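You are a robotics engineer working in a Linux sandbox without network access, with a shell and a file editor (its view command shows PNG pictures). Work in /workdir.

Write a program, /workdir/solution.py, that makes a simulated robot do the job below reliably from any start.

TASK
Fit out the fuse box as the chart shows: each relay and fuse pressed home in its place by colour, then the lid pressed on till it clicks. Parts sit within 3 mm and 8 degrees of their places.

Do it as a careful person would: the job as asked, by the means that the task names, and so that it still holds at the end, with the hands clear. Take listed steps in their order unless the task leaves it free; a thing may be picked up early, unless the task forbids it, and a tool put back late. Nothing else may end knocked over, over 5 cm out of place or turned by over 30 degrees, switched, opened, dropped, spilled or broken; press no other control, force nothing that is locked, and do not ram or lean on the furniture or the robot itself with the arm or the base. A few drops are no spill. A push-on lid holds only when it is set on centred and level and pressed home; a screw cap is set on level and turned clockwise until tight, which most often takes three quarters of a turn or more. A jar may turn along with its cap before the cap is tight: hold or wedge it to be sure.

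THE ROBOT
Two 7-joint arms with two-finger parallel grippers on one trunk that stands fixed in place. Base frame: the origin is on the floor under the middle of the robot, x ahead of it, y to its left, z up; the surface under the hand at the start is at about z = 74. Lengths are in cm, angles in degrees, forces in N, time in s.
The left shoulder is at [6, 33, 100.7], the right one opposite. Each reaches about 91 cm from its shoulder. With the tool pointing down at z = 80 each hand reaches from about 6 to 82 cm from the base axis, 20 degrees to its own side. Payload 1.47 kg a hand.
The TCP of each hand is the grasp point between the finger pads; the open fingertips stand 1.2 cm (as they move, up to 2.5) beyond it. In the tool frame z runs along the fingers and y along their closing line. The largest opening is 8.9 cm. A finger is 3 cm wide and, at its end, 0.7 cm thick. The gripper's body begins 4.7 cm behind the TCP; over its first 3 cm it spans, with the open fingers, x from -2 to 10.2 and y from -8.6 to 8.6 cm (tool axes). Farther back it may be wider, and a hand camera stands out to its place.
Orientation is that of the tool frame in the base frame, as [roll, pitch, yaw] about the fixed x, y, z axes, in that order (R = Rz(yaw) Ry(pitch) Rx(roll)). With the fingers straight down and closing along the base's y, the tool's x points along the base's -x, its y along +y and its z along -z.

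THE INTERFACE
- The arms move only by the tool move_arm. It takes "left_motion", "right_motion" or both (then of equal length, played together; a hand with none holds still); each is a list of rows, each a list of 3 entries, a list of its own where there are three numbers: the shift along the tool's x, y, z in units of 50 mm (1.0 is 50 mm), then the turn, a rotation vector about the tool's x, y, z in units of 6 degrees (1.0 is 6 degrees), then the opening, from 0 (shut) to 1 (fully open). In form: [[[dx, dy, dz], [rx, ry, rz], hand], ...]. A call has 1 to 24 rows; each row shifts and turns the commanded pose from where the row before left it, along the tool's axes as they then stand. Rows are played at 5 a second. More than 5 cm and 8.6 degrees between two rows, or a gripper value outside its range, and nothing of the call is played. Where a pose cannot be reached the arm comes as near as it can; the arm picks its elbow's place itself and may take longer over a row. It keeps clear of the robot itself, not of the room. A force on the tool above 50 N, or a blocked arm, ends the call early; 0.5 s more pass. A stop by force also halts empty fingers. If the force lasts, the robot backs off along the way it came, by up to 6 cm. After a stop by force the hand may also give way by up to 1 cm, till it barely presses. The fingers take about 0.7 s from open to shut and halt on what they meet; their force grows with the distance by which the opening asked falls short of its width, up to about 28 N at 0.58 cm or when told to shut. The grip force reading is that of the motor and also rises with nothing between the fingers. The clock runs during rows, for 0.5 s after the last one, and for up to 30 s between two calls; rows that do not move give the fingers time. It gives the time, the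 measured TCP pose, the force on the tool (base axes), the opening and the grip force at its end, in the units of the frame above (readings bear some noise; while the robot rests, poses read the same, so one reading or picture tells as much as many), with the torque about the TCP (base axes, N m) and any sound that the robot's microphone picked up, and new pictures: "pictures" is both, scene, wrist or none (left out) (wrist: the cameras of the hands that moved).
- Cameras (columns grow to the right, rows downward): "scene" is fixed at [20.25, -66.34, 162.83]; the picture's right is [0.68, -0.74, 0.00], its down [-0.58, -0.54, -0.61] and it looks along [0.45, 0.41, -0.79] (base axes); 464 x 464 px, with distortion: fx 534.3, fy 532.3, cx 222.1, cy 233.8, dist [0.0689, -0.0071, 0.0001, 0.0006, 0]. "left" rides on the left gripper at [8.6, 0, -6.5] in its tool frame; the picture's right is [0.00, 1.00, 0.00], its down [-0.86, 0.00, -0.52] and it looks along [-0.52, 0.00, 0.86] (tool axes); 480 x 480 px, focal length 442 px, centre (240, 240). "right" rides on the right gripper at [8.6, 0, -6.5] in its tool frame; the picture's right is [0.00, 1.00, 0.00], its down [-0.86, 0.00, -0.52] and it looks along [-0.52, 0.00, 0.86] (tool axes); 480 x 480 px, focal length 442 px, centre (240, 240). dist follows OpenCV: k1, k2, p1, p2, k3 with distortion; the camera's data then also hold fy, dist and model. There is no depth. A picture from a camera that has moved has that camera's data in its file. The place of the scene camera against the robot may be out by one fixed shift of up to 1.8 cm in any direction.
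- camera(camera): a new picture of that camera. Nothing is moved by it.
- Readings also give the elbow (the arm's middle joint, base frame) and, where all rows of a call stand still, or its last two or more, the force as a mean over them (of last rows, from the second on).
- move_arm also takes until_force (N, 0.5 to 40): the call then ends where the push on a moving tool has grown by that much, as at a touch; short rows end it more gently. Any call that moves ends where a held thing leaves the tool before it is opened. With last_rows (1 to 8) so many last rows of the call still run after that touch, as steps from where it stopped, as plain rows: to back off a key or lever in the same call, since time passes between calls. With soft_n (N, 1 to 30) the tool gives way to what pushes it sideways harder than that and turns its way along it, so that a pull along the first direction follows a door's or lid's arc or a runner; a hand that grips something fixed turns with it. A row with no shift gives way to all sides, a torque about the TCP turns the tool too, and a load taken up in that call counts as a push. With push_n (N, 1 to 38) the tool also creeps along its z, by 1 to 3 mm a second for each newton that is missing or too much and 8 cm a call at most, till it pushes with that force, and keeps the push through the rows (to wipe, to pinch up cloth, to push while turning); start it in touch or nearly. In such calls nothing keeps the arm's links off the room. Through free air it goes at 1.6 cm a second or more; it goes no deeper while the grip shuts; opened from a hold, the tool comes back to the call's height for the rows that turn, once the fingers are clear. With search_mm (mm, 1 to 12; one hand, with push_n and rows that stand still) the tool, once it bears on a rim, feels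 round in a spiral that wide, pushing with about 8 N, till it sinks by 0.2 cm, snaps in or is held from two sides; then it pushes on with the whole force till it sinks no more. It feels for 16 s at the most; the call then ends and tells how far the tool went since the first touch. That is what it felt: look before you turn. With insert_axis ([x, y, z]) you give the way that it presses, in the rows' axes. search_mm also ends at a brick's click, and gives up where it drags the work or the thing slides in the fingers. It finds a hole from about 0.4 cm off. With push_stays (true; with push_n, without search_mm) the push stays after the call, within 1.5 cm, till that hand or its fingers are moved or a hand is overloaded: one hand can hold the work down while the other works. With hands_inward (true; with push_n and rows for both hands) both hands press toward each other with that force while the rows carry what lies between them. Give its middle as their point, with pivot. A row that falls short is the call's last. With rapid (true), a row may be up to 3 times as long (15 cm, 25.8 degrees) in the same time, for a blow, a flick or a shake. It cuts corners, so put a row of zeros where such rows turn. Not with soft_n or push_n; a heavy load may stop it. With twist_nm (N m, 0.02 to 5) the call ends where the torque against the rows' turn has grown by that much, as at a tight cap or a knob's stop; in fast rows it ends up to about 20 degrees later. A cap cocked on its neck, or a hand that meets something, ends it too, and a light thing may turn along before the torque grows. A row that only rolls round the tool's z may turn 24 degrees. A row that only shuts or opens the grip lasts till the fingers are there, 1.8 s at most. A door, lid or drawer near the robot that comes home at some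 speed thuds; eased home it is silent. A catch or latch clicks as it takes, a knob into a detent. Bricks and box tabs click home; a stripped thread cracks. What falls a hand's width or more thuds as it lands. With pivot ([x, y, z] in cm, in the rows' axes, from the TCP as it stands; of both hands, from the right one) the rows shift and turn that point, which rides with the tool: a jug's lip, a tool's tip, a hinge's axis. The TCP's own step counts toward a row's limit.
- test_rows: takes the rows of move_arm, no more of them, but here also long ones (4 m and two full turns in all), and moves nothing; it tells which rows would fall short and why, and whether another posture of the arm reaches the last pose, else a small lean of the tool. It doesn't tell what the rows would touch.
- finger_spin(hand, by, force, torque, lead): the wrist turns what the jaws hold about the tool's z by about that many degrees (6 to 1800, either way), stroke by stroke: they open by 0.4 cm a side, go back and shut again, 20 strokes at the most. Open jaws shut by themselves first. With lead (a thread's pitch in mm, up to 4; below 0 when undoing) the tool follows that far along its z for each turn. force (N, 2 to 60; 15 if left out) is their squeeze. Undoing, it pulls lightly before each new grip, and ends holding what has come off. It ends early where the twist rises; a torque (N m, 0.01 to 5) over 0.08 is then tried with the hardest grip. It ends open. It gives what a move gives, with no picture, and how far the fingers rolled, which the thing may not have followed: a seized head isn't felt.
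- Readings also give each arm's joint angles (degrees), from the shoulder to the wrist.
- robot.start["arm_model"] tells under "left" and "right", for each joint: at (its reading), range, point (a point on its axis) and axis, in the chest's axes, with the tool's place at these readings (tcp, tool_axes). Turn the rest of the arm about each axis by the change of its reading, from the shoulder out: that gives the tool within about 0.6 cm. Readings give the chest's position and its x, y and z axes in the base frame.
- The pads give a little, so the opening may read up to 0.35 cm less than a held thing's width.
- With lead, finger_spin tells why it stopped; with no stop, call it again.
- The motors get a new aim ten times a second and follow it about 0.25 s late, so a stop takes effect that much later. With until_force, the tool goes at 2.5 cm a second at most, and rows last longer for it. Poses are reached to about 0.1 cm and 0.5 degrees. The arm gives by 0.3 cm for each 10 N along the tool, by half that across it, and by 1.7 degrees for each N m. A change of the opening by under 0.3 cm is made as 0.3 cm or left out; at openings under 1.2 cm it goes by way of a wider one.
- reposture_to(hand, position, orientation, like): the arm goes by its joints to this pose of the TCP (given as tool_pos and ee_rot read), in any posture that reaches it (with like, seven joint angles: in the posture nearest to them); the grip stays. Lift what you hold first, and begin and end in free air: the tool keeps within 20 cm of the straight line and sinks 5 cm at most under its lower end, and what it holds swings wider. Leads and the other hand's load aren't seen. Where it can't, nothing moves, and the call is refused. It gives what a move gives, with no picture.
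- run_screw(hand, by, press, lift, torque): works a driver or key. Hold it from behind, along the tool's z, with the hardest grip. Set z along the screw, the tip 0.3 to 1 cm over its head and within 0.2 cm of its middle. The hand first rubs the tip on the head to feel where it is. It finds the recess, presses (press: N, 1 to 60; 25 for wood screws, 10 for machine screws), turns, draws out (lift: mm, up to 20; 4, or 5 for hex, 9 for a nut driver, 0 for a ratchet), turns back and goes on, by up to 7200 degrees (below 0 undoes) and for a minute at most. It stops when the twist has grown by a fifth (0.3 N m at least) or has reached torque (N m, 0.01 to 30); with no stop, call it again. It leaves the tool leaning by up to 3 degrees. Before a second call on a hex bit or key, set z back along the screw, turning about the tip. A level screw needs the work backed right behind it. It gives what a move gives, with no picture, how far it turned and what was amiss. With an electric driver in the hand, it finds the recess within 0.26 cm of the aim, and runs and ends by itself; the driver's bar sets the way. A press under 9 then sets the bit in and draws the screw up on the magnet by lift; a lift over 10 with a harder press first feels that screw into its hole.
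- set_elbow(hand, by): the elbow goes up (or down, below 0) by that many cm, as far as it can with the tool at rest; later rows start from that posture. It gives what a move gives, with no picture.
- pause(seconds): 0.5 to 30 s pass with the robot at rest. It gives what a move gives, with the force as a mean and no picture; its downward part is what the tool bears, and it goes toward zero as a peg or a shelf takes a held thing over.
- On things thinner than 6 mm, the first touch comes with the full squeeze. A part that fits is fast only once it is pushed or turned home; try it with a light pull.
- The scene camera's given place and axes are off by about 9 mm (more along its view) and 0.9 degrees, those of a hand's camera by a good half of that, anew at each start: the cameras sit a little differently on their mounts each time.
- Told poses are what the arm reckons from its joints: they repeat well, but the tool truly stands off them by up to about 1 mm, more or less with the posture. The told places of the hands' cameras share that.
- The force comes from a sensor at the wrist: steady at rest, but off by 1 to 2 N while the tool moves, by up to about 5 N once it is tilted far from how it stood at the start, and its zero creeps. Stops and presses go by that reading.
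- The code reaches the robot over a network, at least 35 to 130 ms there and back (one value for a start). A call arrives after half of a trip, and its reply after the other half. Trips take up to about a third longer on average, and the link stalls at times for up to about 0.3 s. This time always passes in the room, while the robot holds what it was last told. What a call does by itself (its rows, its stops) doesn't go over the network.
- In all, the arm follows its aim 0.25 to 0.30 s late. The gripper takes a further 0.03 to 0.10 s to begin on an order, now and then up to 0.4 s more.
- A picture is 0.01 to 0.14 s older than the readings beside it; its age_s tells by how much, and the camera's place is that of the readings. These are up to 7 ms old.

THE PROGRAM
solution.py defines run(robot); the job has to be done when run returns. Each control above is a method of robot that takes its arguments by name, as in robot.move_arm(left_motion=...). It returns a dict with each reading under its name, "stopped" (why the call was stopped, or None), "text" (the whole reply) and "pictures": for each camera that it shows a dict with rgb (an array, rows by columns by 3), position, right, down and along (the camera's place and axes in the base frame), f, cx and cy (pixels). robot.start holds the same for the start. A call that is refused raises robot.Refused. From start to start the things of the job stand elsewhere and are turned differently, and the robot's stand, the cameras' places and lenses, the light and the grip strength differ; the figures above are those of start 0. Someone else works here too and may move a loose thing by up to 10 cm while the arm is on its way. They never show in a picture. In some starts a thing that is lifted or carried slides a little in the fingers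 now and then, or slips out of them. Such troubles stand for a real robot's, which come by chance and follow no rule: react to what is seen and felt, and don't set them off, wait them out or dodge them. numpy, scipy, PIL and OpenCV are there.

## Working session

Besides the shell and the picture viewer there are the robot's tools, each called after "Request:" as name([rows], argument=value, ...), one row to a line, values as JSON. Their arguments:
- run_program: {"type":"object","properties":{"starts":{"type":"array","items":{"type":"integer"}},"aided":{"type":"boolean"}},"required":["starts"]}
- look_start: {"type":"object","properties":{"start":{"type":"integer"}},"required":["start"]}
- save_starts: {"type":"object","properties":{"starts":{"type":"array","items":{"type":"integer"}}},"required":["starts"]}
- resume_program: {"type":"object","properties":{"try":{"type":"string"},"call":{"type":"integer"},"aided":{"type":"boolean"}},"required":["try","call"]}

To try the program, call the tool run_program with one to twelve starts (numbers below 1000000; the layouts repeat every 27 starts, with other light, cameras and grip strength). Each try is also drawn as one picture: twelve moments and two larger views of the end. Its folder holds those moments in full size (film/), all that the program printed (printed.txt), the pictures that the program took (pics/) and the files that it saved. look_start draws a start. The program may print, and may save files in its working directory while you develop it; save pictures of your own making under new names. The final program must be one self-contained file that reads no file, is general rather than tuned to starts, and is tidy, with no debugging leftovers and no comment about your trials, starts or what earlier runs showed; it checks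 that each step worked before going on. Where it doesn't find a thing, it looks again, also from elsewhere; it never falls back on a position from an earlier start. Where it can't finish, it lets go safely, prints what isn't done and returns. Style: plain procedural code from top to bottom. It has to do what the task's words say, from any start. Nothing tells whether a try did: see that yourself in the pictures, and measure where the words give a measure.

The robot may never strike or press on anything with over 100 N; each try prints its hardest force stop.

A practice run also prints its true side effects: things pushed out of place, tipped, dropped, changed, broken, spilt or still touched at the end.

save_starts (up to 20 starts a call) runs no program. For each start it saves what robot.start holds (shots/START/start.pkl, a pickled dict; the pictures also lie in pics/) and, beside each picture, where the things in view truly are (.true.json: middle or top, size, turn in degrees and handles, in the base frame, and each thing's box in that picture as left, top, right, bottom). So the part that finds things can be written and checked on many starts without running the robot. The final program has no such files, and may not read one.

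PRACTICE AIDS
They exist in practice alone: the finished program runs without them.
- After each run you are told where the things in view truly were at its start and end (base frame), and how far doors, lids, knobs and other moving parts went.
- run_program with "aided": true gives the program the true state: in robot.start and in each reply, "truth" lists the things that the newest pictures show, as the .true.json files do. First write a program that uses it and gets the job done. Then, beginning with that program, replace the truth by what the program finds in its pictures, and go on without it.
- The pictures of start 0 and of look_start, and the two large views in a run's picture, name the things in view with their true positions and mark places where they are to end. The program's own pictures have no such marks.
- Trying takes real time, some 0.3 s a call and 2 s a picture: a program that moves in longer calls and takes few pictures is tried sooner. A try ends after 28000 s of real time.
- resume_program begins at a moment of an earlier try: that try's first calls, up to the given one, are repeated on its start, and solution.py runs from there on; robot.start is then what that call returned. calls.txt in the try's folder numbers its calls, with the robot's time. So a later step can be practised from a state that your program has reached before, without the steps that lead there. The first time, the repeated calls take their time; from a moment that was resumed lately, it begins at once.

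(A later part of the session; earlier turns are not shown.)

```bash
cd /workdir && cat src/d_cam.py src/e_parts.py
```

```text
# ---------------------------------------------------------------- pictures

def told_camera(picture):
    pose = shift(*picture["position"])
    pose[:3, :3] = np.transpose([picture["right"], picture["down"], picture["along"]])
    return pose


def develop(view, tint=None):
    """Sorts the pixels into families of colour, with the table's wood as the reference for cast and brightness."""
    logs = np.log(cv2.GaussianBlur(view.rgb, (0, 0), 0.8) + 4)
    chroma = logs[..., :2] - logs[..., 1:]
    if tint is None:
        warmth = chroma.sum(2)
        tint = np.median(chroma[np.abs(warmth - np.percentile(warmth, 80)) < 0.1], 0)
    view.tint = tint
    wood = (np.abs(chroma - view.tint).max(2) < 0.08) & (view.rgb[..., 1] > 45)
    plenty = wood.mean() > 0.08
    redness, yellowness = np.moveaxis(chroma - (np.median(chroma[wood], 0) if plenty else view.tint), 2, 0)
    view.light = logs[..., 1] - (np.median(logs[wood, 1]) if plenty else np.log(110))
    view.red_light = view.light + redness
    hue = heading((redness + 0.21, yellowness + 0.27))
    strength = np.hypot(redness + 0.21, yellowness + 0.27)
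    bluish = (hue > -160) & (hue < -88)
    view.masks = {
        "green": (hue > 110) & (strength > 0.35),
        "blue": bluish & ((yellowness < -0.74) | ((yellowness < -0.5) & (view.light - yellowness > 0.42))),
        "navy": bluish & (strength > 0.3),
        "plate": bluish & (strength > 0.12) & (view.light < 0),
        "purple": (hue > -82) & (hue < -25) & (strength > 0.28),
        "red": (hue > -22) & (hue < 20) & (strength > 0.45),
        "rust": (hue > 20) & (hue < 62) & (redness - 0.35 * yellowness > 0.09) & (strength > 0.38),
        "yellow": (hue > 66) & (hue < 105) & (yellowness > 0.22),
        "pale": (strength < 0.18) & (view.light > -0.35),
        "dark": (strength < np.interp(view.light, (-1.5, -0.7), (0.4, 0.18))) & (view.light <= -0.35),
        "wood": np.hypot(redness, yellowness) < 0.12}
    view.masks["plain"] = view.masks["pale"] | view.masks["dark"]
    return view


def take_picture(job, hand):
    picture = command(job, "camera", camera=hand)["pictures"][hand]
    told = told_camera(picture)
    view = SimpleNamespace(hand=hand, rgb=np.asarray(picture["rgb"], np.float32), told=told,
                           pose=told @ job.mount[hand], focal=picture["f"],
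                           middle=np.array([picture["cx"], picture["cy"]]) - 0.5,
                           tool=tool_pose(job, hand), opening=width(job, hand))
    view.scale = pixels_per_cm(view, on_level(view, view.middle, job.table + 2))
    job.tint[hand] = develop(view, job.tint[hand]).tint
    return view


def project(view, points):
    local = (points - view.pose[:3, 3]) @ view.pose[:3, :3]
    return local[..., :2] / np.maximum(local[..., 2:], 0.5) * view.focal + view.middle


def on_level(view, pixel, height):
    """The point at this height that a pixel shows."""
    ray = view.pose[:3, :3] @ np.r_[(pixel - view.middle) / view.focal, 1]
    return view.pose[:3, 3] + ray * (height - view.pose[2, 3]) / min(ray[2], -0.05)


def sample(image, pixels):
    pixels = np.asarray(pixels, np.float32)
    return cv2.remap(image, pixels[..., 0], pixels[..., 1], cv2.INTER_LINEAR)


def in_picture(view, pixels, margin=2):
    return ((pixels > margin) & (pixels < np.array(view.rgb.shape[1::-1]) - 1 - margin)).all(-1)


def grid(half_x, half_y, step):
    """Points of a frame's xy plane, with x along the rows."""
    x, y = (np.arange(-round(half / step), round(half / step) + 1) * step for half in (half_x, half_y))
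    return np.stack(np.meshgrid(x, y, [0], indexing="ij"), -1)[:, :, 0]


def silhouette(view, pose, shape, grow=0.0):
    mask = np.zeros(view.rgb.shape[:2], np.uint8)
    for low, high in shape:
        pixels = project(view, apply(pose, corners((np.subtract(low, grow), np.add(high, grow)))))
        cv2.fillConvexPoly(mask, cv2.convexHull(np.round(pixels * 8).astype(np.int32)), 1, shift=3)
    return mask > 0


def pixels_per_cm(view, point):
    return view.focal / max((point - view.pose[:3, 3]) @ view.pose[:3, 2], 5)


def disc(size):
    return cv2.getStructuringElement(cv2.MORPH_ELLIPSE, (int(size / 2) * 2 + 1,) * 2)


def tidied(mask, fill, thin):
    """The mask with gaps up to one size in pixels filled, and then without strands up to the other size."""
    filled = cv2.morphologyEx(mask.astype(np.uint8), cv2.MORPH_CLOSE, disc(fill))
    return cv2.morphologyEx(filled, cv2.MORPH_OPEN, disc(thin)) > 0


def own_fingers(view):
    return silhouette(view, view.tool, [block for i, block in enumerate(finger_shape(view.opening)) if i % 4 < 3], 0.2)


def rim(view, pose, shape):
    """Points of a shape along its outline in a picture, and the outline's outward directions there."""
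    points, normals = [], []
    for block in shape:
        ends = corners(block)
        pixels = project(view, apply(pose, ends))
        ring = cv2.convexHull(pixels.astype(np.float32), returnPoints=False).ravel()
        for first, second in zip(ring, np.roll(ring, -1)):
            side = pixels[second] - pixels[first]
            normal = np.array([side[1], -side[0]]) / max(length(side), 1e-6)
            count = int(min(length(side) / 3, 24))
            for share in 0.05 + 0.9 * (np.arange(count) + 0.5) / max(count, 1):
                points.append(ends[first] + share * (ends[second] - ends[first]))
                normals.append(normal * np.sign(normal @ (pixels[first] - pixels.mean(0))))
    points, normals = np.reshape(points, (-1, 3)), np.reshape(normals, (-1, 2))
    outside = project(view, apply(pose, points)) + 2.5 * normals
    keep = in_picture(view, outside, 4)
    keep[keep] = ~silhouette(view, pose, shape)[tuple(np.round(outside[keep]).astype(int).T[::-1])]
    return points[keep], normals[keep]


def fit_outline(view, mask, pose, shape, pivot, freedom, reach, hidden=None):
    """Moves a shape onto the mask's sharp edges; gives its pose and the share of its outline that lies on them.

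    freedom holds the likely size of each shift and turn in the pivot's axes; reach is the way, in
    pixels, that is searched at first.
    """
    def moved(values):
        return pivot @ nudge(values * freedom) @ inverse(pivot) @ pose

    def misfit(values):
        return np.r_[((project(view, apply(moved(values), points)) - found) * normals).sum(1)[clear], values]

    values, share = np.zeros(6), 0.0
    for span in (reach, reach / 2, reach / 4, 2):
        points, normals = rim(view, moved(values), shape)
        pixels = project(view, apply(moved(values), points))
        if hidden is not None and len(points):
            shown = sample(hidden.astype(np.float32), (pixels + normals)[None])[0] == 0
            points, normals, pixels = points[shown], normals[shown], pixels[shown]
        if len(points) < 6:
            return pose, 0.0
        offsets = np.arange(-2 * int(span) - 6, 2 * int(span) + 7) / 2
        lines = pixels[:, None] + normals[:, None] * offsets[:, None]
        leaving = -gaussian_filter1d(sample(mask.astype(np.float32), lines), 5, 1, order=1, mode="nearest")
        sharp = np.linalg.norm(gaussian_filter1d(sample(view.rgb, lines), 1.5, 1, order=1), axis=2)
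        best = (leaving * (sharp + 0.3)).argmax(1)
        found, clear = lines[np.arange(len(best)), best], leaving[np.arange(len(best)), best] > 0.04
        fit = least_squares(misfit, values, loss="cauchy", f_scale=max(1.0, span / 3), xtol=1e-3)
        values, share = fit.x, (np.abs(fit.fun[:-6]) < 1.6).sum() / len(points)
    return moved(values), share


def viewpoints(job, hand, target, distance, slants=(0, 12, 24, 36, 48), toward=None):
    """Tool poses from which the hand's camera looks at the target, the steep and easy ones first."""
    points, solids, found = carried_skin(job, hand), obstacles(job), []
    for slant, roll in product(slants, range(0, 360, 30)):
        for side in np.radians(range(0, 360, 45) if slant else [0]):
            camera = (shift(*target) @ spin((slant * np.cos(side), slant * np.sin(side), 0)) @ about_z(roll)
                      @ POINTING_DOWN @ shift(0, 0, -distance))
            pose = camera @ inverse(job.camera_on_tool[hand])
            if toward is None or abs(wrap(heading(camera[:3, 2]) - toward)) < 30:
                found.append((awkwardness(job, hand, pose) + slant / 12, pose))
    for cost, pose in sorted(found, key=lambda entry: entry[0]):
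        if cost < np.inf and clearance(apply(pose, points), solids) > 2:
            yield pose


def look_from(job, hand, pose):
    park(job, OTHER[hand])
    travel(job, hand, pose)
    play(job, hand, STAND_STILL)
    return take_picture(job, hand)


def look_at(job, hands, target, distance, **choice):
    """A picture of the target by the first of these hands that can take one."""
    for hand, farther in product(hands, (0, 5, 12)):
        for pose in viewpoints(job, hand, target, distance + farther, **choice):
            if can_reach(job, hand, pose):
                return look_from(job, hand, pose)
    raise Setback("a place cannot be looked at")


# ---------------------------------------------------------------- finding fuses and relays

# The ways in which a part can rest: how it is turned, and how unlikely that is.
RESTS = {"fuse": {"flat": (about_x(87), 0), "upright": (np.eye(4), 0), "on end": (about_y(90), 0.8),
                  "upside down": (about_x(180), 0.8)},
         "relay": {"flat": (about_x(90), 0), "upright": (np.eye(4), 0), "upside down": (about_x(180), 0.6)}}
WORDS = cv2.GaussianBlur(sum((np.abs(grid(1.15, 1.15, 0.05) - (x, 0, 0)) < (half_x, half_y, 1)).all(2)
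                             for x, half_x, half_y in ((0.38, 0.26, 1), (-0.62, 0.17, 0.85))).astype(np.float32),
                         (0, 0), 1.5)


def bounds(shape):
    return np.min(shape, (0, 1)), np.max(shape, (0, 1))


def middle_of(kind):
    return np.mean(bounds(BODY[kind]), 0)


def spot_of(thing):
    return apply(thing.pose, middle_of(thing.kind))


def lowest(pose, shape):
    return min(apply(pose, corners(block))[:, 2].min() for block in shape)


def resting(kind, turn, spot, level):
    """The pose of a thing that rests at this level, turned so, with its body's middle over the spot."""
    x, y = np.subtract(spot[:2], apply(turn, middle_of(kind))[:2])
    return shift(x, y, level - lowest(turn, BODY[kind] + BELOW[kind])) @ turn


def is_over(point, pose, shape, margin=0.0):
    return pose is not None and (np.abs(apply(inverse(pose), point)[:2]) < bounds(shape)[1][:2] + margin).all()


def new_thing(kind, colour, pose, rest, **more):
    return SimpleNamespace(kind=kind, colour=colour, pose=pose, rest=rest, shape=BODY[kind] + BELOW[kind], **more)


def cut_out(view, pixel, radius):
    """The part of a picture around a pixel, and the slice that it takes up."""
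    left, top = np.maximum(np.subtract(pixel, radius), 0).astype(int)
    window = np.s_[top:int(pixel[1] + radius), left:int(pixel[0] + radius)]
    return SimpleNamespace(rgb=view.rgb[window], pose=view.pose, focal=view.focal, scale=view.scale,
                           middle=view.middle - (left, top)), window


def words_match(view, pose):
    """How well a relay's top shows its two lines of print the right way up."""
    if (view.pose[:3, 3] - pose[:3, 3]) @ pose[:3, 2] < 3:
        return 0.0
    face = sample(view.rgb[..., 1], project(view, apply(pose @ shift(0, 0, 2.55), grid(1.15, 1.15, 0.05))))
    ink = cv2.GaussianBlur(np.abs(face - np.median(face)), (0, 0), 4, sigmaY=1)
    return float(np.mean((ink - ink.mean()) * (WORDS - WORDS.mean())) / WORDS.std() / (ink.std() + 1.5))


def likeness(view, body, metal, kind, rest, pose):
    """How well a pose explains the pixels of a part's colour and those of bare metal, in square cm."""
    inside = silhouette(view, pose, BODY[kind])
    pins = silhouette(view, pose, BELOW[kind]) & ~inside
    score = (2 * body[inside].sum() - inside.sum() + metal[pins].sum()) / view.scale ** 2
    if kind == "relay" and rest == "upright":
        score += 4 * max(words_match(view, pose), 0) - 1.4
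    return score - RESTS[kind][rest][1]


def first_poses(job, view, pixel, kind, rest):
    """Poses, turned all round, of a part that rests in this way where the pixel shows it."""
    turn = RESTS[kind][rest][0]
    if kind == "fuse" and rest == "upright":
        for holder, shape in ((job.rack, RACK_BODY), (job.box, BOX_BODY)):
            spot = None if holder is None else on_level(view, pixel, holder[2, 3] + 1.2)
            if is_over(spot, holder, shape):
                return [shift(*spot[:2], holder[2, 3]) @ about_z(heading(holder[:, 0]))]
        return []
    above = apply(resting(kind, turn, (0, 0), 0), middle_of(kind))[2]
    level = job.table
    for holder, shape in ((job.box, BOX_PLATE), (job.rack, RACK_BODY), (job.box, BOX_BODY)):
        if holder is not None and is_over(on_level(view, pixel, holder[2, 3] + shape[0][1][2] + above), holder, shape):
            level = holder[2, 3] + shape[0][1][2]
    spot = on_level(view, pixel, level + above)
    if rest != "flat":
        return [resting(kind, about_z(yaw) @ turn, spot, level) for yaw in range(0, 180, 15)]
    return [resting(kind, about_z(yaw) @ turn, spot, level) @ shift(0, 0, off_pins)
            for yaw, off_pins in product(range(0, 360, 15), (0, 0.4) if kind == "relay" else (0,))]


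def fit_part(job, view, pixel, body, metal, kind):
    """The best account of a part at a pixel: its score, rest and pose, and how much of its outline is seen."""
    view, window = cut_out(view, pixel, 5 * view.scale)
    body, metal, fits = body[window], metal[window], []
    for rest in RESTS[kind]:
        rate = partial(likeness, view, body, metal, kind, rest)
        guesses = first_poses(job, view, pixel - (window[1].start, window[0].start), kind, rest)
        for _ in range(2 if rest == "flat" else bool(guesses)):
            pose = max(guesses, key=rate)
            guesses = [other for other in guesses if other[:3, 2] @ pose[:3, 2] < 0.6]
            for reach in (0.6, 0.25):
                pins = silhouette(view, pose, BELOW[kind]) & ~silhouette(view, pose, BODY[kind], -0.1)
                pose, share = fit_outline(view, body, pose, BODY[kind], shift(*apply(pose, middle_of(kind))),
                                          (0.5, 0.5, 0, 0, 0, 15), reach * view.scale,
                                          pins & body if kind == "relay" else None)
                pose = max((turned_about(apply(pose, middle_of(kind)), (0, 0, yaw)) @ pose
                            for yaw in (0, 90, 180, 270)), key=rate)
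            fits.append((rate(pose) + 2 * share, rest, pose, share))
    return max(fits, key=lambda fit: fit[0])


def part_masks(job, view):
    """For each family of colour the pixels that may belong to a loose part, and those of known surroundings."""
    def covered(pose, shape, grow):
        return silhouette(view, pose, shape if pose is not None else [], grow)

    taken = own_fingers(view) | covered(job.chart, [((0, -21, -0.3), (31, 21, 0))], 0.4)
    for thing in list(job.fitted.values()) + [thing for thing in job.loose if thing.kind == "lid"]:
        taken |= covered(thing.pose, thing.shape if thing.kind == "lid" else BODY[thing.kind], 0.3)
    masks = {family: view.masks[family] & ~taken for family in FAMILIES}
    masks["blue"] |= view.masks["navy"] & ~taken & ~covered(job.box, BOX_SHAPE, 0.5)
    masks["plain"] &= ~(view.masks["plate"] & covered(job.box, BOX_PLATE, 0.3))
    masks["red"] &= ~covered(job.box, BOX_STUDS, 0.2)
    masks["plain"] &= (~covered(job.box, BOX_BODY + BOX_STUDS, 0.25) | view.masks["pale"]) & ~covered(job.box, BOX_BOLTS, 0)
    masks["plain"] &= ~covered(job.rack, RACK_SHAPE, 0.15) | view.masks["dark"]
    masks["known"] = view.masks["wood"] | taken | covered(job.box, BOX_SHAPE, 0) | covered(job.rack, RACK_SHAPE, 0)
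    return masks


def colour_name(view, family, kind, pixels):
    """The colour of a part of this family and kind, or None if it is too light or too dark for one."""
    if family == "rust":
        bright = np.percentile(view.red_light[pixels], 70)
        return ("orange" if bright > -0.05 else None) if kind == "fuse" else ("brown" if bright < 0.2 else None)
    if family == "plain":
        return SHADES[np.searchsorted((-0.33, 0.43), np.percentile(view.light[pixels], 65))]
    return family


def find_parts(job, view):
    """The loose fuses and relays that a picture shows."""
    masks, scale, parts = part_masks(job, view), view.scale, []
    metal = np.where(masks["plain"] & view.masks["pale"], 1.0, -1.0 * ~view.masks["pale"])
    for family, kinds in FAMILIES.items():
        gap, thick = (1.2, 0.35) if "fuse" in kinds else (0.5, 1.4)
        body = tidied(tidied(masks[family], 0, 2 * ("relay" in kinds)), gap * scale, thick * scale)
        left = body.copy()
        for _ in range(10):
            depth = cv2.distanceTransform(np.pad(left, 1).astype(np.uint8), cv2.DIST_L2, 3)[1:-1, 1:-1]
            if depth.max() < 0.6 * thick * scale:
                break
            pixels, pixel = np.argwhere(left)[:, ::-1], np.array(cv2.minMaxLoc(depth)[3])
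            for _ in range(4):
                near = pixels[np.linalg.norm(pixels - pixel, axis=1) < 2 * scale]
                pixel = near.mean(0)
            patch = tuple(near.T[::-1])
            left[patch] = False
            colours = {kind: colour_name(view, family, kind, patch) for kind in kinds}
            if depth.max() > 3 * scale or not any(colours.values()):
                labels = cv2.connectedComponents(body.astype(np.uint8))[1]
                left &= labels != labels[patch][0]
                continue
            score, rest, pose, share, kind = max(((*fit_part(job, view, pixel, body, metal, kind), kind)
                                                  for kind in kinds if colours[kind]), key=lambda option: option[0])
            on_table = masks["known"][silhouette(view, pose, BODY[kind], 3)].mean() > 0.6
            if share > 0.4 and score > (2 if kind == "fuse" else 5) and on_table:
                left &= ~silhouette(view, pose, BODY[kind], 0.2)
                if in_picture(view, near, 0.3 * scale).all():
                    sight = pose[:3, 3] - view.pose[:3, 3]
                    parts.append(new_thing(kind, colours[kind], pose, rest, family=family, share=share,
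                                           shade=np.percentile(view.light[patch], 65),
                                           doubt=(length(sight) + 2 * length(sight[:2])) / share, seen_by=view.hand))
    return parts


def shows_well(job, view, thing):
    """Whether a picture would show this thing clearly if it were where it is thought to be."""
    spot = spot_of(thing)
    sight = np.linspace(spot, view.pose[:3, 3], 40)[1:]
    return (in_picture(view, project(view, spot), 3 * pixels_per_cm(view, spot))
            and length((sight[-1] - spot)[:2]) < 0.6 * (sight[-1] - spot)[2]
            and not (own_fingers(view) & silhouette(view, thing.pose, thing.shape, 0.3)).any()
            and clearance(sight, obstacles(job, thing)) > 0.5)


def note_parts(job, view, afresh=True):
    """Brings the list of loose parts up to date with a picture; gives the parts that it shows."""
    seen = find_parts(job, view)
    if afresh:
        job.loose = [old for old in job.loose if old.kind == "lid" or not shows_well(job, view, old)]
    for part in seen:
        same = [old for old in job.loose if length((spot_of(old) - spot_of(part))[:2]) < 1.6 and old.kind != "lid"
                and (old.family == part.family or part.kind == old.kind == "relay")]
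        if all(old.doubt > part.doubt for old in same):
            job.loose = [old for old in job.loose if all(old is not twin for twin in same)] + [part]
    plain = sorted((part for part in job.loose if part.family == "plain"), key=lambda part: part.shade)
    wanted = [colour for colour in SHADES if all(part.colour != colour for part in job.fitted.values())]
    if len(plain) == len(wanted):
        for part, colour in zip(plain, wanted):
            part.colour = colour
    return seen


# ---------------------------------------------------------------- finding the large things

TABLE_MAP = grid(50, 85, 0.5) + (65, -10, 0)


def find_on_table(views, level, parts):
    """The score and the pose of a thing, given as families of colour with the shapes that they fill.

    Each entry of parts has the family, the half sizes of its area and of the hole in that, and a weight.
    """
    maps = {family: np.zeros(TABLE_MAP.shape[:2], np.float32) for family, *_ in parts}
    count = np.full(TABLE_MAP.shape[:2], 1e-3, np.float32)
    for view in views:
        pixels = project(view, TABLE_MAP + (0, 0, level))
        shown = sample((~own_fingers(view)).astype(np.float32), pixels)
        count += shown
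        for family in maps:
            maps[family] += shown * sample(view.masks[family].astype(np.float32), pixels)
    best = (0, None)
    for yaw in range(-90, 90, 3):
        spread, scores = np.abs(apply(about_z(-yaw), grid(17, 17, 0.5)))[..., :2], 0
        for family, outer, inner, weight in parts:
            area = ((spread < outer).all(2) & ~(spread < inner).all(2)).astype(np.float32)
            scores = scores + weight * cv2.filter2D(maps[family] / count, -1, area / area.sum())
        if scores.max() > best[0]:
            best = scores.max(), shift(*TABLE_MAP.reshape(-1, 3)[scores.argmax()][:2], level) @ about_z(yaw)
    return best


def find_box(job, views):
    score, pose = find_on_table(views, job.table + BOX_HEIGHT, [
        ("dark", (6.5, 10.3), 0, 1), ("dark", (8.5, 12.5), (7.3, 11.2), -0.5),
        ("plate", (7, 13), (7, 11), 0.7), ("yellow", (3, 5), 0, -4)])
    return pose if score > 0.8 else None


def find_lid(job, views):
    score, pose = find_on_table(views, job.table + 4.4, [
        ("dark", (7.3, 11.1), (1.5, 4), 1), ("dark", (9, 13), (7.8, 11.6), -0.5), ("yellow", (2.5, 5), 0, 3)])
    return pose if score > 1.15 else None


def find_rack(job, views):
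    score, pose = find_on_table(views, job.table + RACK_HEIGHT, [
        ("pale", (4.5, 9.2), 0, 1), ("pale", (6.5, 11.2), (4.9, 9.6), -1.5), ("wood", (6.5, 11.2), (4.9, 9.6), 0.3)])
    return pose if score > 0.55 else None


def read_chart(job, view):
    """The chart's pose and the colour that it shows at each place, or None."""
    coloured = np.any([view.masks[family] for family, kinds in FAMILIES.items() if "fuse" in kinds], 0)
    blobs = [cv2.moments(cv2.convexHull(ring)) for ring in
             cv2.findContours(tidied(coloured, 9, 5).astype(np.uint8), cv2.RETR_EXTERNAL, cv2.CHAIN_APPROX_NONE)[0]]
    marks = np.array([(blob["m10"], blob["m01"]) / np.float64(blob["m00"]) for blob in blobs if 200 < blob["m00"] < 4000])
    drawn = apply(about_y(-CHART_LEAN), [point for name, point in CHART_PLACES.items() if name[0] == "F"])
    row = apply(about_y(-CHART_LEAN), CHART_PLACES["F3"])

    def misses(values):
        off = project(view, apply(shift(*values[:2], job.table) @ about_z(values[2]), drawn))[:, None] - marks
        return off[np.arange(len(drawn)), np.linalg.norm(off, axis=2).argmin(1)].ravel()

    if len(marks) < len(drawn):
        return None
    guesses = []
    for first, last in product([on_level(view, mark, job.table + row[2]) for mark in marks], repeat=2):
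        yaw = heading(first - last) - 90
        guesses.append((*((first + last) / 2 - apply(about_z(yaw), row))[:2], yaw))
    fit = least_squares(misses, min(guesses, key=lambda guess: length(misses(guess))))
    chart, colours = shift(*fit.x[:2], job.table) @ about_z(fit.x[2]) @ about_y(-CHART_LEAN), {}
    if np.abs(fit.fun).max() > 10:
        return None
    shades = {}
    for name, point in CHART_PLACES.items():
        kind = kind_at(name)
        pixels = project(view, apply(chart @ shift(*point), grid(1.9, 0.7 if kind == "fuse" else 1.9, 0.1))).reshape(-1, 2)
        if not in_picture(view, pixels).all():
            return None
        patch = tuple(np.round(pixels).astype(int).T[::-1])
        family = max((family for family in FAMILIES if kind in FAMILIES[family]), key=lambda f: view.masks[f][patch].sum())
        colours[name] = family if family != "rust" else "orange" if kind == "fuse" else "brown"
        if family == "plain":
            shades[name] = np.median(view.light[patch])
    colours.update(zip(sorted(shades, key=shades.get), SHADES))
    return chart, colours


def kind_at(place):
    return {"F": "fuse", "R": "relay", "l": "lid"}[place[0]]
```

```bash
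cd /workdir && cat src/f_box.py src/g_plan.py
```

```text
# ---------------------------------------------------------------- the box, which also calibrates the cameras

def outline_drawing(points, slots, blur):
    """How the slots' bright outlines look at these points of the box's top."""
    drawing = np.zeros(points.shape[:2], np.float32)
    for x, y, half_x, half_y in slots:
        off = np.maximum(np.abs(points[..., 0] - x) - half_x, np.abs(points[..., 1] - y) - half_y)
        drawing += np.exp(-0.5 * (off / blur) ** 2)
    return drawing


def best_match(image, drawing, step):
    """How well the drawing matches at best, and how far from the image's middle."""
    scores = cv2.matchTemplate(image, drawing, cv2.TM_CCOEFF_NORMED)
    row, column = np.add(np.unravel_index(scores[1:-1, 1:-1].argmax(), np.subtract(scores.shape, 2)), 1)
    fine = [np.clip((a - c) / min(2 * (a - 2 * b + c), -1e-6), -1, 1)
            for a, b, c in (scores[row - 1:row + 2, column], scores[row, column - 1:column + 2])]
    return scores[row, column], (np.add((row, column), fine) - np.subtract(scores.shape, 1) / 2) * step


def match_slots(view, box, turns):
    """The score and the pose, near the given one, at which the whole pattern of slots fits best."""
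    grey = view.rgb.mean(2)
    size = int(0.3 * view.focal / length(view.pose[:3, 3] - box[:3, 3])) * 2 + 1
    lines = np.minimum(cv2.morphologyEx(grey, cv2.MORPH_TOPHAT, np.ones((size, size))), 60)
    drawing = outline_drawing(grid(6, 9.2, 0.05), SLOTS, 0.1)
    fits = []
    for turn in turns:
        image = sample(lines, project(view, apply(box @ about_z(turn), grid(8.5, 11.7, 0.05))))
        score, (x, y) = best_match(cv2.GaussianBlur(image, (0, 0), 1.5), drawing, 0.05)
        fits.append((score, box @ about_z(turn) @ shift(x, y, 0)))
    return max(fits, key=lambda fit: fit[0])


def spot_slots(view, box, within):
    """The slots that a picture shows: their points on the box and their pixels."""
    grey, points, pixels = view.rgb.mean(2), [], []
    for x, y, a, b in SLOTS:
        patch = project(view, apply(box @ shift(x, y, 0), grid(a + 0.2 + within, b + 0.2 + within, 0.02)))
        drawing = outline_drawing(grid(a + 0.2, b + 0.2, 0.02), [(0, 0, a, b)], 0.05)
        score, (dx, dy) = best_match(sample(grey, patch), drawing, 0.02)
        if score > 0.6 and in_picture(view, patch).all():
            points.append((x, y, 0))
            pixels.append(project(view, apply(box, (x + dx, y + dy, 0))))
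    return np.reshape(points, (-1, 3)), np.reshape(pixels, (-1, 2))


def varied_viewpoints(job, hand, count):
    """Reachable views of the box that differ from each other as much as they can."""
    poses = [pose for distance in (21, 28, 34) for pose in viewpoints(job, hand, job.box[:3, 3], distance, (0, 20, 32, 44))]
    remote = np.array([length(pose[:3, 3] - job.box[:3, 3]) for pose in poses])
    traits = np.array([np.r_[pose[:3, 0], 2.5 * pose[:3, 2]] for pose in poses])
    novelty, chosen = np.full(len(poses), 9.0), []
    while len(chosen) < count and (novelty > 0).any():
        best = np.argmax(novelty / (remote + 15))
        novelty[best] = 0
        if can_reach(job, hand, poses[best]):
            chosen.append(poses[best])
            novelty = np.minimum(novelty, np.linalg.norm(traits - traits[best], axis=1))
    return sorted(chosen, key=lambda pose: twist_of(job, hand, pose))


def calibrate(job, hand):
    """Finds how the hand's camera sits on its mount, and gives the box's pose as this arm reckons it."""
    sightings = []
    for pose in varied_viewpoints(job, hand, 7):
        try:
            view = look_from(job, hand, pose)
        except Setback:
            continue
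        points, pixels = spot_slots(view, match_slots(view, job.box, (-1, 0, 1))[1], 0.36)
        if len(points) >= 12:
            sightings.append((view, points, pixels))
    if len(sightings) < 4:
        raise Setback(f"the {hand} camera does not see the box's slots")

    def misfit(values):
        box, errors = job.box @ shift(*values[6:9]) @ about_z(values[9]), []
        for view, points, pixels in sightings:
            view.pose = view.told @ nudge(values[:6])
            errors.append((project(view, apply(box, points)) - pixels).ravel())
        return np.concatenate(errors + [values[:6] * (4, 4, 2, 2, 2, 2)])

    fit = least_squares(misfit, least_squares(misfit, np.zeros(10)).x, loss="soft_l1")
    if np.median(np.abs(fit.fun)) > 1:
        raise Setback(f"the {hand} camera's pictures of the box do not agree")
    job.mount[hand] = nudge(fit.x[:6])
    return job.box @ shift(*fit.x[6:9]) @ about_z(fit.x[9])


# ---------------------------------------------------------------- planning

# How high the hand comes in over a grasp or a goal.
HOVER = 4.0


def span_between_pads(thing, in_hand):
    """Where a thing's shape begins and ends along the closing line."""
    shape = thing.shape if abs(in_hand[1, 2]) > 0.7 else BODY[thing.kind]
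    along = apply(in_hand, np.vstack([corners(block) for block in shape]))[:, 1]
    return along.min(), along.max()


def grasps(thing, axes=(0, 1, 2), tilts=range(-60, 61, 5), offsets=(0, -0.8, 0.8, -1.5, 1.5), rises=(0, 0.4, 0.8)):
    """Ways to take a thing as it rests: its pose in the tool's frame, and how poor that hold is."""
    low, high = bounds(BODY[thing.kind])
    bulk = low + (high - low) * np.array(list(product(np.linspace(0.05, 0.95, 10), repeat=3)))
    floor = lowest(thing.pose, BODY[thing.kind]) + (GRIP_FOOT[thing.kind] if thing.rest == "upright" else 0.17)
    for axis, flip, tilt, offset, rise in product(axes, (90, -90), tilts, offsets, rises):
        if abs(thing.pose[2, axis]) > 0.5:
            continue
        tool = (shift(*spot_of(thing)) @ about_z(heading(thing.pose[:, axis]) + flip) @ POINTING_DOWN
                @ about_y(tilt) @ shift(offset, 0, 0))
        first, last = span_between_pads(thing, inverse(tool) @ thing.pose)
        tip = fingertip(last - first)
        depth = (tool[2, 3] - 1.5 * abs(tool[2, 0]) - floor - rise) / -tool[2, 2]
        in_hand = inverse(tool @ shift(0, (first + last) / 2, depth - tip)) @ thing.pose
        x, _, z = apply(in_hand, bulk).T
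        covered = np.mean((np.abs(x) < 1.5) & (z < tip) & (np.abs(x) + z < tip + 1.25))
        if covered > 0.08:
            yield in_hand, 0.2 / covered + 0.3 * abs(offset) + GRIP_COST[thing.kind][axis]


def room_for_hand(pose, opening, solids):
    """How much room the open fingers have beside things; below zero where the hand does not fit."""
    fingers = apply(pose, finger_skin(round(opening, 1)))
    if clearance(fingers, solids[:1]) < 0.1 or clearance(apply(pose, HAND_SKIN), solids, 1) < 0.7:
        return -1.0
    return clearance(fingers, solids[1:], 1) - 0.08


def cheapest(plans):
    return min(filter(None, plans), key=lambda plan: plan.cost, default=None)


def plan_move(job, hand, thing, holds, goals, skews=(0,)):
    """The easiest way for a hand to take a thing by one of the holds and bring it to one of the goals, or None.

    Each goal is a pose of the thing and a cost. A skew turns the open hand against the thing,
    which then squares up between the closing pads.
    """
    solids, takes, best = obstacles(job, thing), [], SimpleNamespace(cost=np.inf)
    if not goals:
        return None
    poses, extras = map(np.array, zip(*goals))
    skewed = np.array([turned_about(spot_of(thing), (0, 0, skew)) @ thing.pose for skew in skews])
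    for in_hand, poorness in holds:
        end_costs, starts = extras + awkwardness(job, hand, poses @ inverse(in_hand)), skewed @ inverse(in_hand)
        for grasp, cost in zip(starts, poorness + np.abs(skews) / 12 + awkwardness(job, hand, starts)):
            failures = sum(length(grasp - failed) < 0.9 for failed in job.failed_grasps)
            takes.append((cost + failures + end_costs, in_hand, grasp))
    for totals, in_hand, grasp in sorted(takes, key=lambda take: take[0].min()):
        if totals.min() >= best.cost - 0.25:
            break
        size = np.ptp(span_between_pads(thing, in_hand))
        gape = 2 * np.abs(span_between_pads(thing, inverse(grasp) @ thing.pose)).max()
        room, opening = max((min(room_for_hand(grasp, gape + 2 * gap, solids), gap), gape + 2 * gap) for gap in (0.6, 0.3))
        if room <= 0 or not all(can_reach(job, hand, pose) for pose in (grasp, raised(grasp, HOVER))):
            continue
        for index in np.argsort(totals)[:6]:
            total, end = totals[index] + 0.15 / max(room, 0.05), poses[index] @ inverse(in_hand)
            if (total < best.cost and room_for_hand(end, size + 0.8, solids) > 0
                    and all(can_reach(job, hand, pose) for pose in (end, raised(end, HOVER + 1)))):
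                best = SimpleNamespace(cost=total, hand=hand, thing=thing, in_hand=in_hand, grasp=grasp,
                                       opening=opening, size=size, goal=poses[index])
    return best if best.cost < np.inf else None


def seats(job, hand, place):
    """The poses in which a thing sits right in its place; only relays have a right way round."""
    x, y = PLACES.get(place, (0, 0))
    seat = job.box_for[hand] @ shift(x, y, LID_SEAT if place == "lid" else 0)
    return [seat] if kind_at(place) == "relay" else [seat, seat @ about_z(180)]


def plan_fitting(job, thing, place):
    """Straight from where an upright thing stands into its place."""
    if thing.rest != "upright":
        return None
    holds = list(grasps(thing, (1,) if thing.kind == "fuse" else (0, 1), range(-45, 46, 5), (0, -0.8, 0.8), (0,)))
    return cheapest(plan_move(job, hand, thing, holds, [(seat, 0) for seat in seats(job, hand, place)]) for hand in OTHER)


def fitting_hand(job):
    return min(OTHER, key=lambda hand: length(shoulder(job, hand) - job.box[:3, 3]))


def head_hold(depth):
    """A fuse's pose in a hand whose fingers reach this far over its head."""
    return shift(0, 0, fingertip(0.9) + bounds(BODY["fuse"])[1][2] - depth) @ POINTING_DOWN


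def plan_handover(job, thing):
    """One hand takes a lying fuse by its ends and offers its head to the other one."""
    taker = fitting_hand(job)
    lies_clear = clearance(apply(thing.pose, skin(bounds(thing.shape), 0.4)), obstacles(job, thing)[1:]) > 0.05
    if thing.kind != "fuse" or thing.rest != "flat" or not lies_clear:
        return None
    offers = []
    for x, height in product((42, 46, 38), (9, 12, 15)):
        taking = shift(x, 0, job.table + height) @ about_x(-45 * SIDE[taker]) @ POINTING_DOWN
        if room_for_hand(raised(taking, -1.5), 3, obstacles(job)) > 0 and can_reach(job, taker, taking):
            offers += [(taking @ head_hold(0.9) @ about_z(turn), height / 20) for turn in (0, 180)]
    holds = [hold for hold in grasps(thing, (0,), (0,), (-1.6, 1.6), (0,)) if inverse(hold[0])[2, 3] < 0]
    return plan_move(job, OTHER[taker], thing, holds, offers)


def free_spots(job, thing):
    """Places on the bare table, well away from other things, that are reached with ease; each with a cost."""
    solids, spots = obstacles(job, thing)[1:], []
    sideways, room = ((0, -18, 18), 7) if thing.kind != "lid" else ((45 * SIDE[fitting_hand(job)],), 15)
    for y in sideways:
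        rated = [(room - clearance(offset[None] + (47, y, job.table), solids, room) + 0.1 * length(offset) + abs(y) / 60,
                  offset + (47, y, job.table)) for offset in grid(10, 8, 2).reshape(-1, 3)]
        spots.append(min(rated, key=lambda entry: entry[0]))
    return spots


def rest_of(kind, pose):
    if abs(pose[2, 2]) > 0.7:
        return "upright" if pose[2, 2] > 0 else "upside down"
    return "on end" if kind == "fuse" and abs(pose[2, 0]) > 0.7 else "flat"


def table_goals(thing, turn, spots):
    """Poses all round for a thing that is turned so; one that lies is best taken with its top toward the robot."""
    poses = [resting(thing.kind, about_z(yaw) @ turn, (0, 0), 0) for yaw in range(0, 360, 20)]
    return [(shift(*spot) @ pose, cost + 1 + pose[0, 2]) for (cost, spot), pose in product(spots, poses)]


def plan_regrip(job, thing):
    """To a free spot, turned over on the way if that brings the thing nearer to being fitted."""
    spots, ways = free_spots(job, thing), {}
    for axis, quarter in product(range(3), (0,) if thing.kind == "lid" else (0, 90, -90)):
        if abs(thing.pose[2, axis]) < 0.5:
            turn = spin(thing.pose[:3, axis] * quarter) @ shift(*-thing.pose[:3, 3]) @ thing.pose
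            ways.setdefault(STEPS_LEFT[thing.kind][rest_of(thing.kind, turn)], []).append((axis, turn))
    skews = (0, -15, 15, -28, 28) if thing.rest == "flat" else (0,)
    for steps in sorted(ways):
        if plan := cheapest(plan_move(job, hand, thing, grasps(thing, (axis,)), table_goals(thing, turn, spots), skews)
                            for hand, (axis, turn) in product(OTHER, ways[steps])):
            return plan
    return None


def plan_putting_aside(job, hand):
    """A pose on the table for the thing that a hand holds."""
    thing, solids, goals = job.held[hand], obstacles(job), []
    spots = free_spots(job, thing)
    for turn in (np.eye(4), about_x(90), about_x(-90), about_y(90), about_y(-90), about_x(180)):
        steps = STEPS_LEFT[thing.kind].get(rest_of(thing.kind, turn), np.inf)
        goals += [(2 * steps + extra + awkwardness(job, hand, pose @ inverse(thing.in_hand)), pose)
                  for pose, extra in table_goals(thing, turn, spots)]
    for drop, (cost, pose) in product((0, 0.4, 1), sorted(goals, key=lambda goal: goal[0])):
        end = raised(pose, drop) @ inverse(thing.in_hand)
        if cost < np.inf and room_for_hand(end, thing.size + 1.6, solids) > 0 and can_reach(job, hand, end):
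            return raised(pose, drop)
    raise Setback(f"there is no place to put the {thing.colour} {thing.kind} down")


def next_step(job, thing, place):
    """What is best done with a thing now: the way to take it, and the action that follows."""
    if plan := plan_fitting(job, thing, place):
        return plan, fit_in
    if plan := plan_handover(job, thing):
        return plan, hand_over
    if plan := plan_regrip(job, thing):
        return plan, set_down
    raise Setback(f"the {thing.colour} {thing.kind} cannot be taken as it lies")
```

```bash
cd /workdir && cat src/h_hand.py src/i_main.py
```

```text
# ---------------------------------------------------------------- handling

def rise(job, hand, height):
    glide(job, hand, raised(tool_pose(job, hand), height), 1.0)


def creep_to(job, hand, goal):
    """Goes the last stretch gently, and gives up at a touch on the way."""
    if not glide(job, hand, goal, 0.5, until_force=6):
        raise Setback(f"the {hand} hand touched something on its way")
    settle(job, hand, goal)


def close_on(job, hand, thing, in_hand, grasp):
    """Shuts the fingers on a thing that is to sit so in a hand at the pose grasp."""
    x, _, z = apply(inverse(tool_pose(job, hand)), grasp[:3, 3])
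    set_opening(job, hand, 0)
    if abs(width(job, hand) - np.ptp(span_between_pads(thing, in_hand))) > 0.42:
        raise Setback(f"the {hand} hand has no proper grip on the {thing.colour} {thing.kind}")
    thing.in_hand, thing.size, job.held[hand] = shift(x, 0, z) @ in_hand, width(job, hand), thing


def check_grip(job, hand):
    thing = job.held[hand]
    if width(job, hand) < thing.size - 0.4:
        raise Setback(f"the {thing.colour} {thing.kind} slipped out of the fingers")


def let_go(job, hand, gap=0.4):
    set_opening(job, hand, min(width(job, hand) + 2 * gap, FULL_OPENING))
    job.held[hand] = None


def pick(job, plan):
    hand = plan.hand
    park(job, OTHER[hand])
    set_opening(job, hand, plan.opening)
    travel(job, hand, raised(plan.grasp, HOVER))
    creep_to(job, hand, plan.grasp)
    close_on(job, hand, plan.thing, plan.in_hand, plan.grasp)
    job.loose = [thing for thing in job.loose if thing is not plan.thing]
    rise(job, hand, HOVER)
    check_grip(job, hand)


def carry(job, hand, goal):
    """Brings the held thing to a pose in free air."""
    travel(job, hand, goal @ inverse(job.held[hand].in_hand))
    check_grip(job, hand)


def lower_onto_table(job, hand, goal):
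    thing = job.held[hand]
    carry(job, hand, raised(goal, HOVER))
    end = goal @ inverse(thing.in_hand)
    if glide(job, hand, raised(end, 0.6), 0.5, until_force=4):
        glide(job, hand, raised(end, -0.1), 0.12, until_force=3)
    thing.pose = tool_pose(job, hand) @ thing.in_hand
    thing.rest, thing.doubt = rest_of(thing.kind, thing.pose), np.inf
    job.loose.append(thing)
    let_go(job, hand, 0.8)
    rise(job, hand, HOVER)


def set_down(job, plan, place):
    pick(job, plan)
    lower_onto_table(job, plan.hand, plan.goal)


def push_down(job, hand, force, rows=10, **options):
    play(job, hand, STAND_STILL * rows, push_n=force, insert_axis=(-tool_pose(job, hand)[2, :3]).tolist(), **options)


def press_home(job, hand):
    """Presses firmly and straight till it clicks, then takes the load off."""
    for _ in range(3):
        if not job.clicked:
            push_down(job, hand, 38, soft_n=4)
    push_down(job, hand, 1, 6, soft_n=2)


def press_with_fingertips(job, hand, thing):
    """Presses on a part's top with the shut hand, turned as it is; tells how far the part then stands proud."""
    top = apply(thing.pose, (0, 0, bounds(BODY[thing.kind])[1][2]))
    pose = tool_pose(job, hand)
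    lean = pose[2, 0]
    tip = np.array([-np.clip(12 * lean, -1.1, 1.1), 0, fingertip(0) - 0.4]) - 0.4 * pose[2, :3]
    pose = shift(*top - apply(pose, tip)) @ pose
    set_opening(job, hand, 0)
    glide(job, hand, raised(pose, 2), 0.5, until_force=6)
    creep_to(job, hand, raised(pose, 1.2))
    glide(job, hand, raised(pose, -0.3), 0.2, until_force=4)
    press_home(job, hand)
    proud = tool_pose(job, hand)[2, 3] - pose[2, 3]
    rise(job, hand, HOVER)
    return proud


def insert(job, hand, place, seat):
    thing = job.held[hand]
    carry(job, hand, raised(seat, HOVER + 1))
    end = seat @ inverse(thing.in_hand)
    creep_to(job, hand, raised(end, job.box_for[hand][2, 3] - lowest(seat, thing.shape) + 0.4))
    job.clicked = False

    def is_in():
        return job.clicked or tool_pose(job, hand)[2, 3] < end[2, 3] + 0.65

    if place == "lid":
        glide(job, hand, end, 0.15, until_force=4)
    for within in (4, 7):
        if not is_in():
            push_down(job, hand, 30, search_mm=within)
    if not is_in():
        raise Setback(f"the {thing.colour} {thing.kind} did not go into its place")
    if place == "lid":
        press_home(job, hand)
    thing.pose, job.fitted[place] = seat, thing
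    let_go(job, hand)
    rise(job, hand, HOVER)
    thing.home = job.clicked
    if not job.clicked and place != "lid":
        thing.home = press_with_fingertips(job, hand, thing) < 0.15 or job.clicked


def fit_in(job, plan, place):
    pick(job, plan)
    insert(job, plan.hand, place, plan.goal)


def easiest(job, hand, poses, in_hand):
    """Of a thing's poses, the one that suits a hand that holds it so."""
    return min(poses, key=lambda pose: awkwardness(job, hand, pose @ inverse(in_hand)))


def hand_over(job, plan, place):
    giver, taker, thing, in_hand = plan.hand, OTHER[plan.hand], plan.thing, head_hold(0.9)
    pick(job, plan)
    carry(job, giver, plan.goal)
    offered = tool_pose(job, giver) @ thing.in_hand
    grasp = easiest(job, taker, [offered, offered @ about_z(180)], in_hand) @ inverse(in_hand)
    set_opening(job, taker, 2.4)
    travel(job, taker, grasp @ shift(0, 0, -HOVER))
    creep_to(job, taker, grasp)
    close_on(job, taker, thing, in_hand, grasp)
    let_go(job, giver, 0.8)
    glide(job, taker, grasp @ shift(0, 0, -HOVER - 2), 1.0)
    park(job, giver)
    insert(job, taker, place, easiest(job, taker, seats(job, taker, place), in_hand))


def back_off(job):
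    """After a setback, frees both hands: what they still hold is put on the table."""
    for hand in OTHER:
        thing = job.held[hand]
        if thing and width(job, hand) < thing.size - 0.4:
            thing.pose, thing.doubt = resting(thing.kind, np.eye(4), tool_pose(job, hand)[:3, 3], job.table), np.inf
            job.loose.append(thing)
            job.held[hand] = None
        if job.opening[hand] == 0 and not job.held[hand]:
            let_go(job, hand)
        if tool_pose(job, hand)[2, 3] < job.table + 12:
            rise(job, hand, HOVER)
    for hand in OTHER:
        if job.held[hand]:
            park(job, OTHER[hand])
            lower_onto_table(job, hand, plan_putting_aside(job, hand))


# ---------------------------------------------------------------- the job

# Points of the table that are looked at from high up, and more for when something is not found.
SURVEY = [(45, 22), (72, 22), (45, -3), (45, -30), (68, -5), (63, -30), (63, -55)]
WIDER_SURVEY = [(38, -58), (80, -50), (85, -15), (85, 15), (65, 45), (38, 45), (32, 10), (32, -20)]


def new_job(robot):
    job = SimpleNamespace(
        robot=robot, readings=dict(robot.start), arm_model=robot.start["arm_model"], table=74.0,
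        chest=shift(*robot.start["chest position"]), box=None, rack=None, chart=None, colours={}, box_for={},
        loose=[], fitted={}, failed_grasps=[], clicked=False, opening=dict.fromkeys(OTHER, FULL_OPENING),
        held=dict.fromkeys(OTHER), tint=dict.fromkeys(OTHER), mount=dict.fromkeys(OTHER, np.eye(4)))
    job.camera_on_tool = {hand: inverse(tool_pose(job, hand)) @ told_camera(robot.start["pictures"][hand])
                          for hand in OTHER}
    return job


def hands_near(job, point):
    return sorted(OTHER, key=lambda hand: length(shoulder(job, hand) - point))


def overview(job, points):
    targets = [np.array([x, y, job.table]) for x, y in points]
    return [look_at(job, hands_near(job, target + (0, 4, 0)), target, 44) for target in targets]


def locate_chart(job):
    for ahead, aside in ((27, 3), (27, 18), (27, -12), (40, 3), (15, 3)):
        target = apply(job.box, (ahead, aside, 8))
        if found := read_chart(job, look_at(job, hands_near(job, target), target, 50, slants=(48, 36), toward=0)):
            job.chart, job.colours = found
            return
    raise Setback("the chart cannot be read")


def get_ready(job):
    """Finds the box, the rack, the chart, the lid and the parts, and calibrates both hands' cameras."""
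    views = []
    for points in (SURVEY, WIDER_SURVEY):
        views += overview(job, points)
        job.box, job.rack, lid = find_box(job, views), find_rack(job, views), find_lid(job, views)
        if not any(pose is None for pose in (job.box, job.rack, lid)):
            break
    if job.box is None or job.rack is None:
        raise Setback("the fuse box or the rack cannot be found")
    if lid is not None:
        job.loose.append(new_thing("lid", "black", lid, "upright", family=None))
    locate_chart(job)
    view = look_at(job, hands_near(job, job.box[:3, 3]), job.box[:3, 3], 32)
    job.box = match_slots(view, job.box, range(-8, 9))[1]
    for hand in hands_near(job, job.box[:3, 3]):
        job.box = job.box_for[hand] = calibrate(job, hand)
    view = look_at(job, hands_near(job, job.rack[:3, 3]), job.rack[:3, 3], 26)
    job.rack = fit_outline(view, tidied(view.masks["pale"], 9, 0), job.rack, RACK_BODY, job.rack, (1, 1, 0, 0, 0, 5), 24)[0]
    for view in views + [view]:
        view.pose = view.told @ job.mount[view.hand]
        note_parts(job, view, afresh=False)


def candidates(job, place):
    return [thing for thing in job.loose if thing.kind == kind_at(place) and thing.colour == job.colours[place]]


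def look_closely(job, place):
    """A part for this place as it is seen from close by just now, or None if no more are known."""
    for _ in range(5):
        if not candidates(job, place):
            break
        thing = candidates(job, place)[-1]
        spot = spot_of(thing)
        view = look_at(job, hands_near(job, spot), spot, 21)
        job.loose = [other for other in job.loose if other is not thing]
        seen = note_parts(job, view)
        for part in candidates(job, place):
            if any(part is other for other in seen) and length(spot_of(part) - spot) < 2.5:
                return part
    return None


def locate_part(job, place):
    for points in ([], SURVEY, WIDER_SURVEY):
        for view in overview(job, points):
            note_parts(job, view, afresh=False)
        if part := look_closely(job, place):
            return part
    raise Setback(f"no {job.colours[place]} {kind_at(place)} can be found")


def locate_lid(job):
    lid = next((thing for thing in job.loose if thing.kind == "lid"), None)
    view = look_at(job, hands_near(job, lid.pose[:3, 3]), lid.pose[:3, 3], 34)
    pose = find_lid(job, [view])
    lid.pose, share = fit_outline(view, tidied(view.masks["yellow"], 5, 5), pose, BODY["lid"], pose, (1, 1, 0, 0, 0, 10), 16)
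    return lid


def fill_place(job, place):
    for _ in range(8):
        try:
            thing = locate_lid(job) if place == "lid" else locate_part(job, place)
            plan, action = next_step(job, thing, place)
            job.failed_grasps.append(plan.grasp)
            action(job, plan, place)
            job.failed_grasps.pop()
        except Setback as setback:
            print(f"{place}: {setback}")
            back_off(job)
        if place in job.fitted:
            return


def run(robot):
    job = new_job(robot)
    try:
        get_ready(job)
        for place in PLACES:
            fill_place(job, place)
        fill_place(job, "lid")
    except Setback as setback:
        print(setback)
    for hand in OTHER:
        park(job, hand)
```

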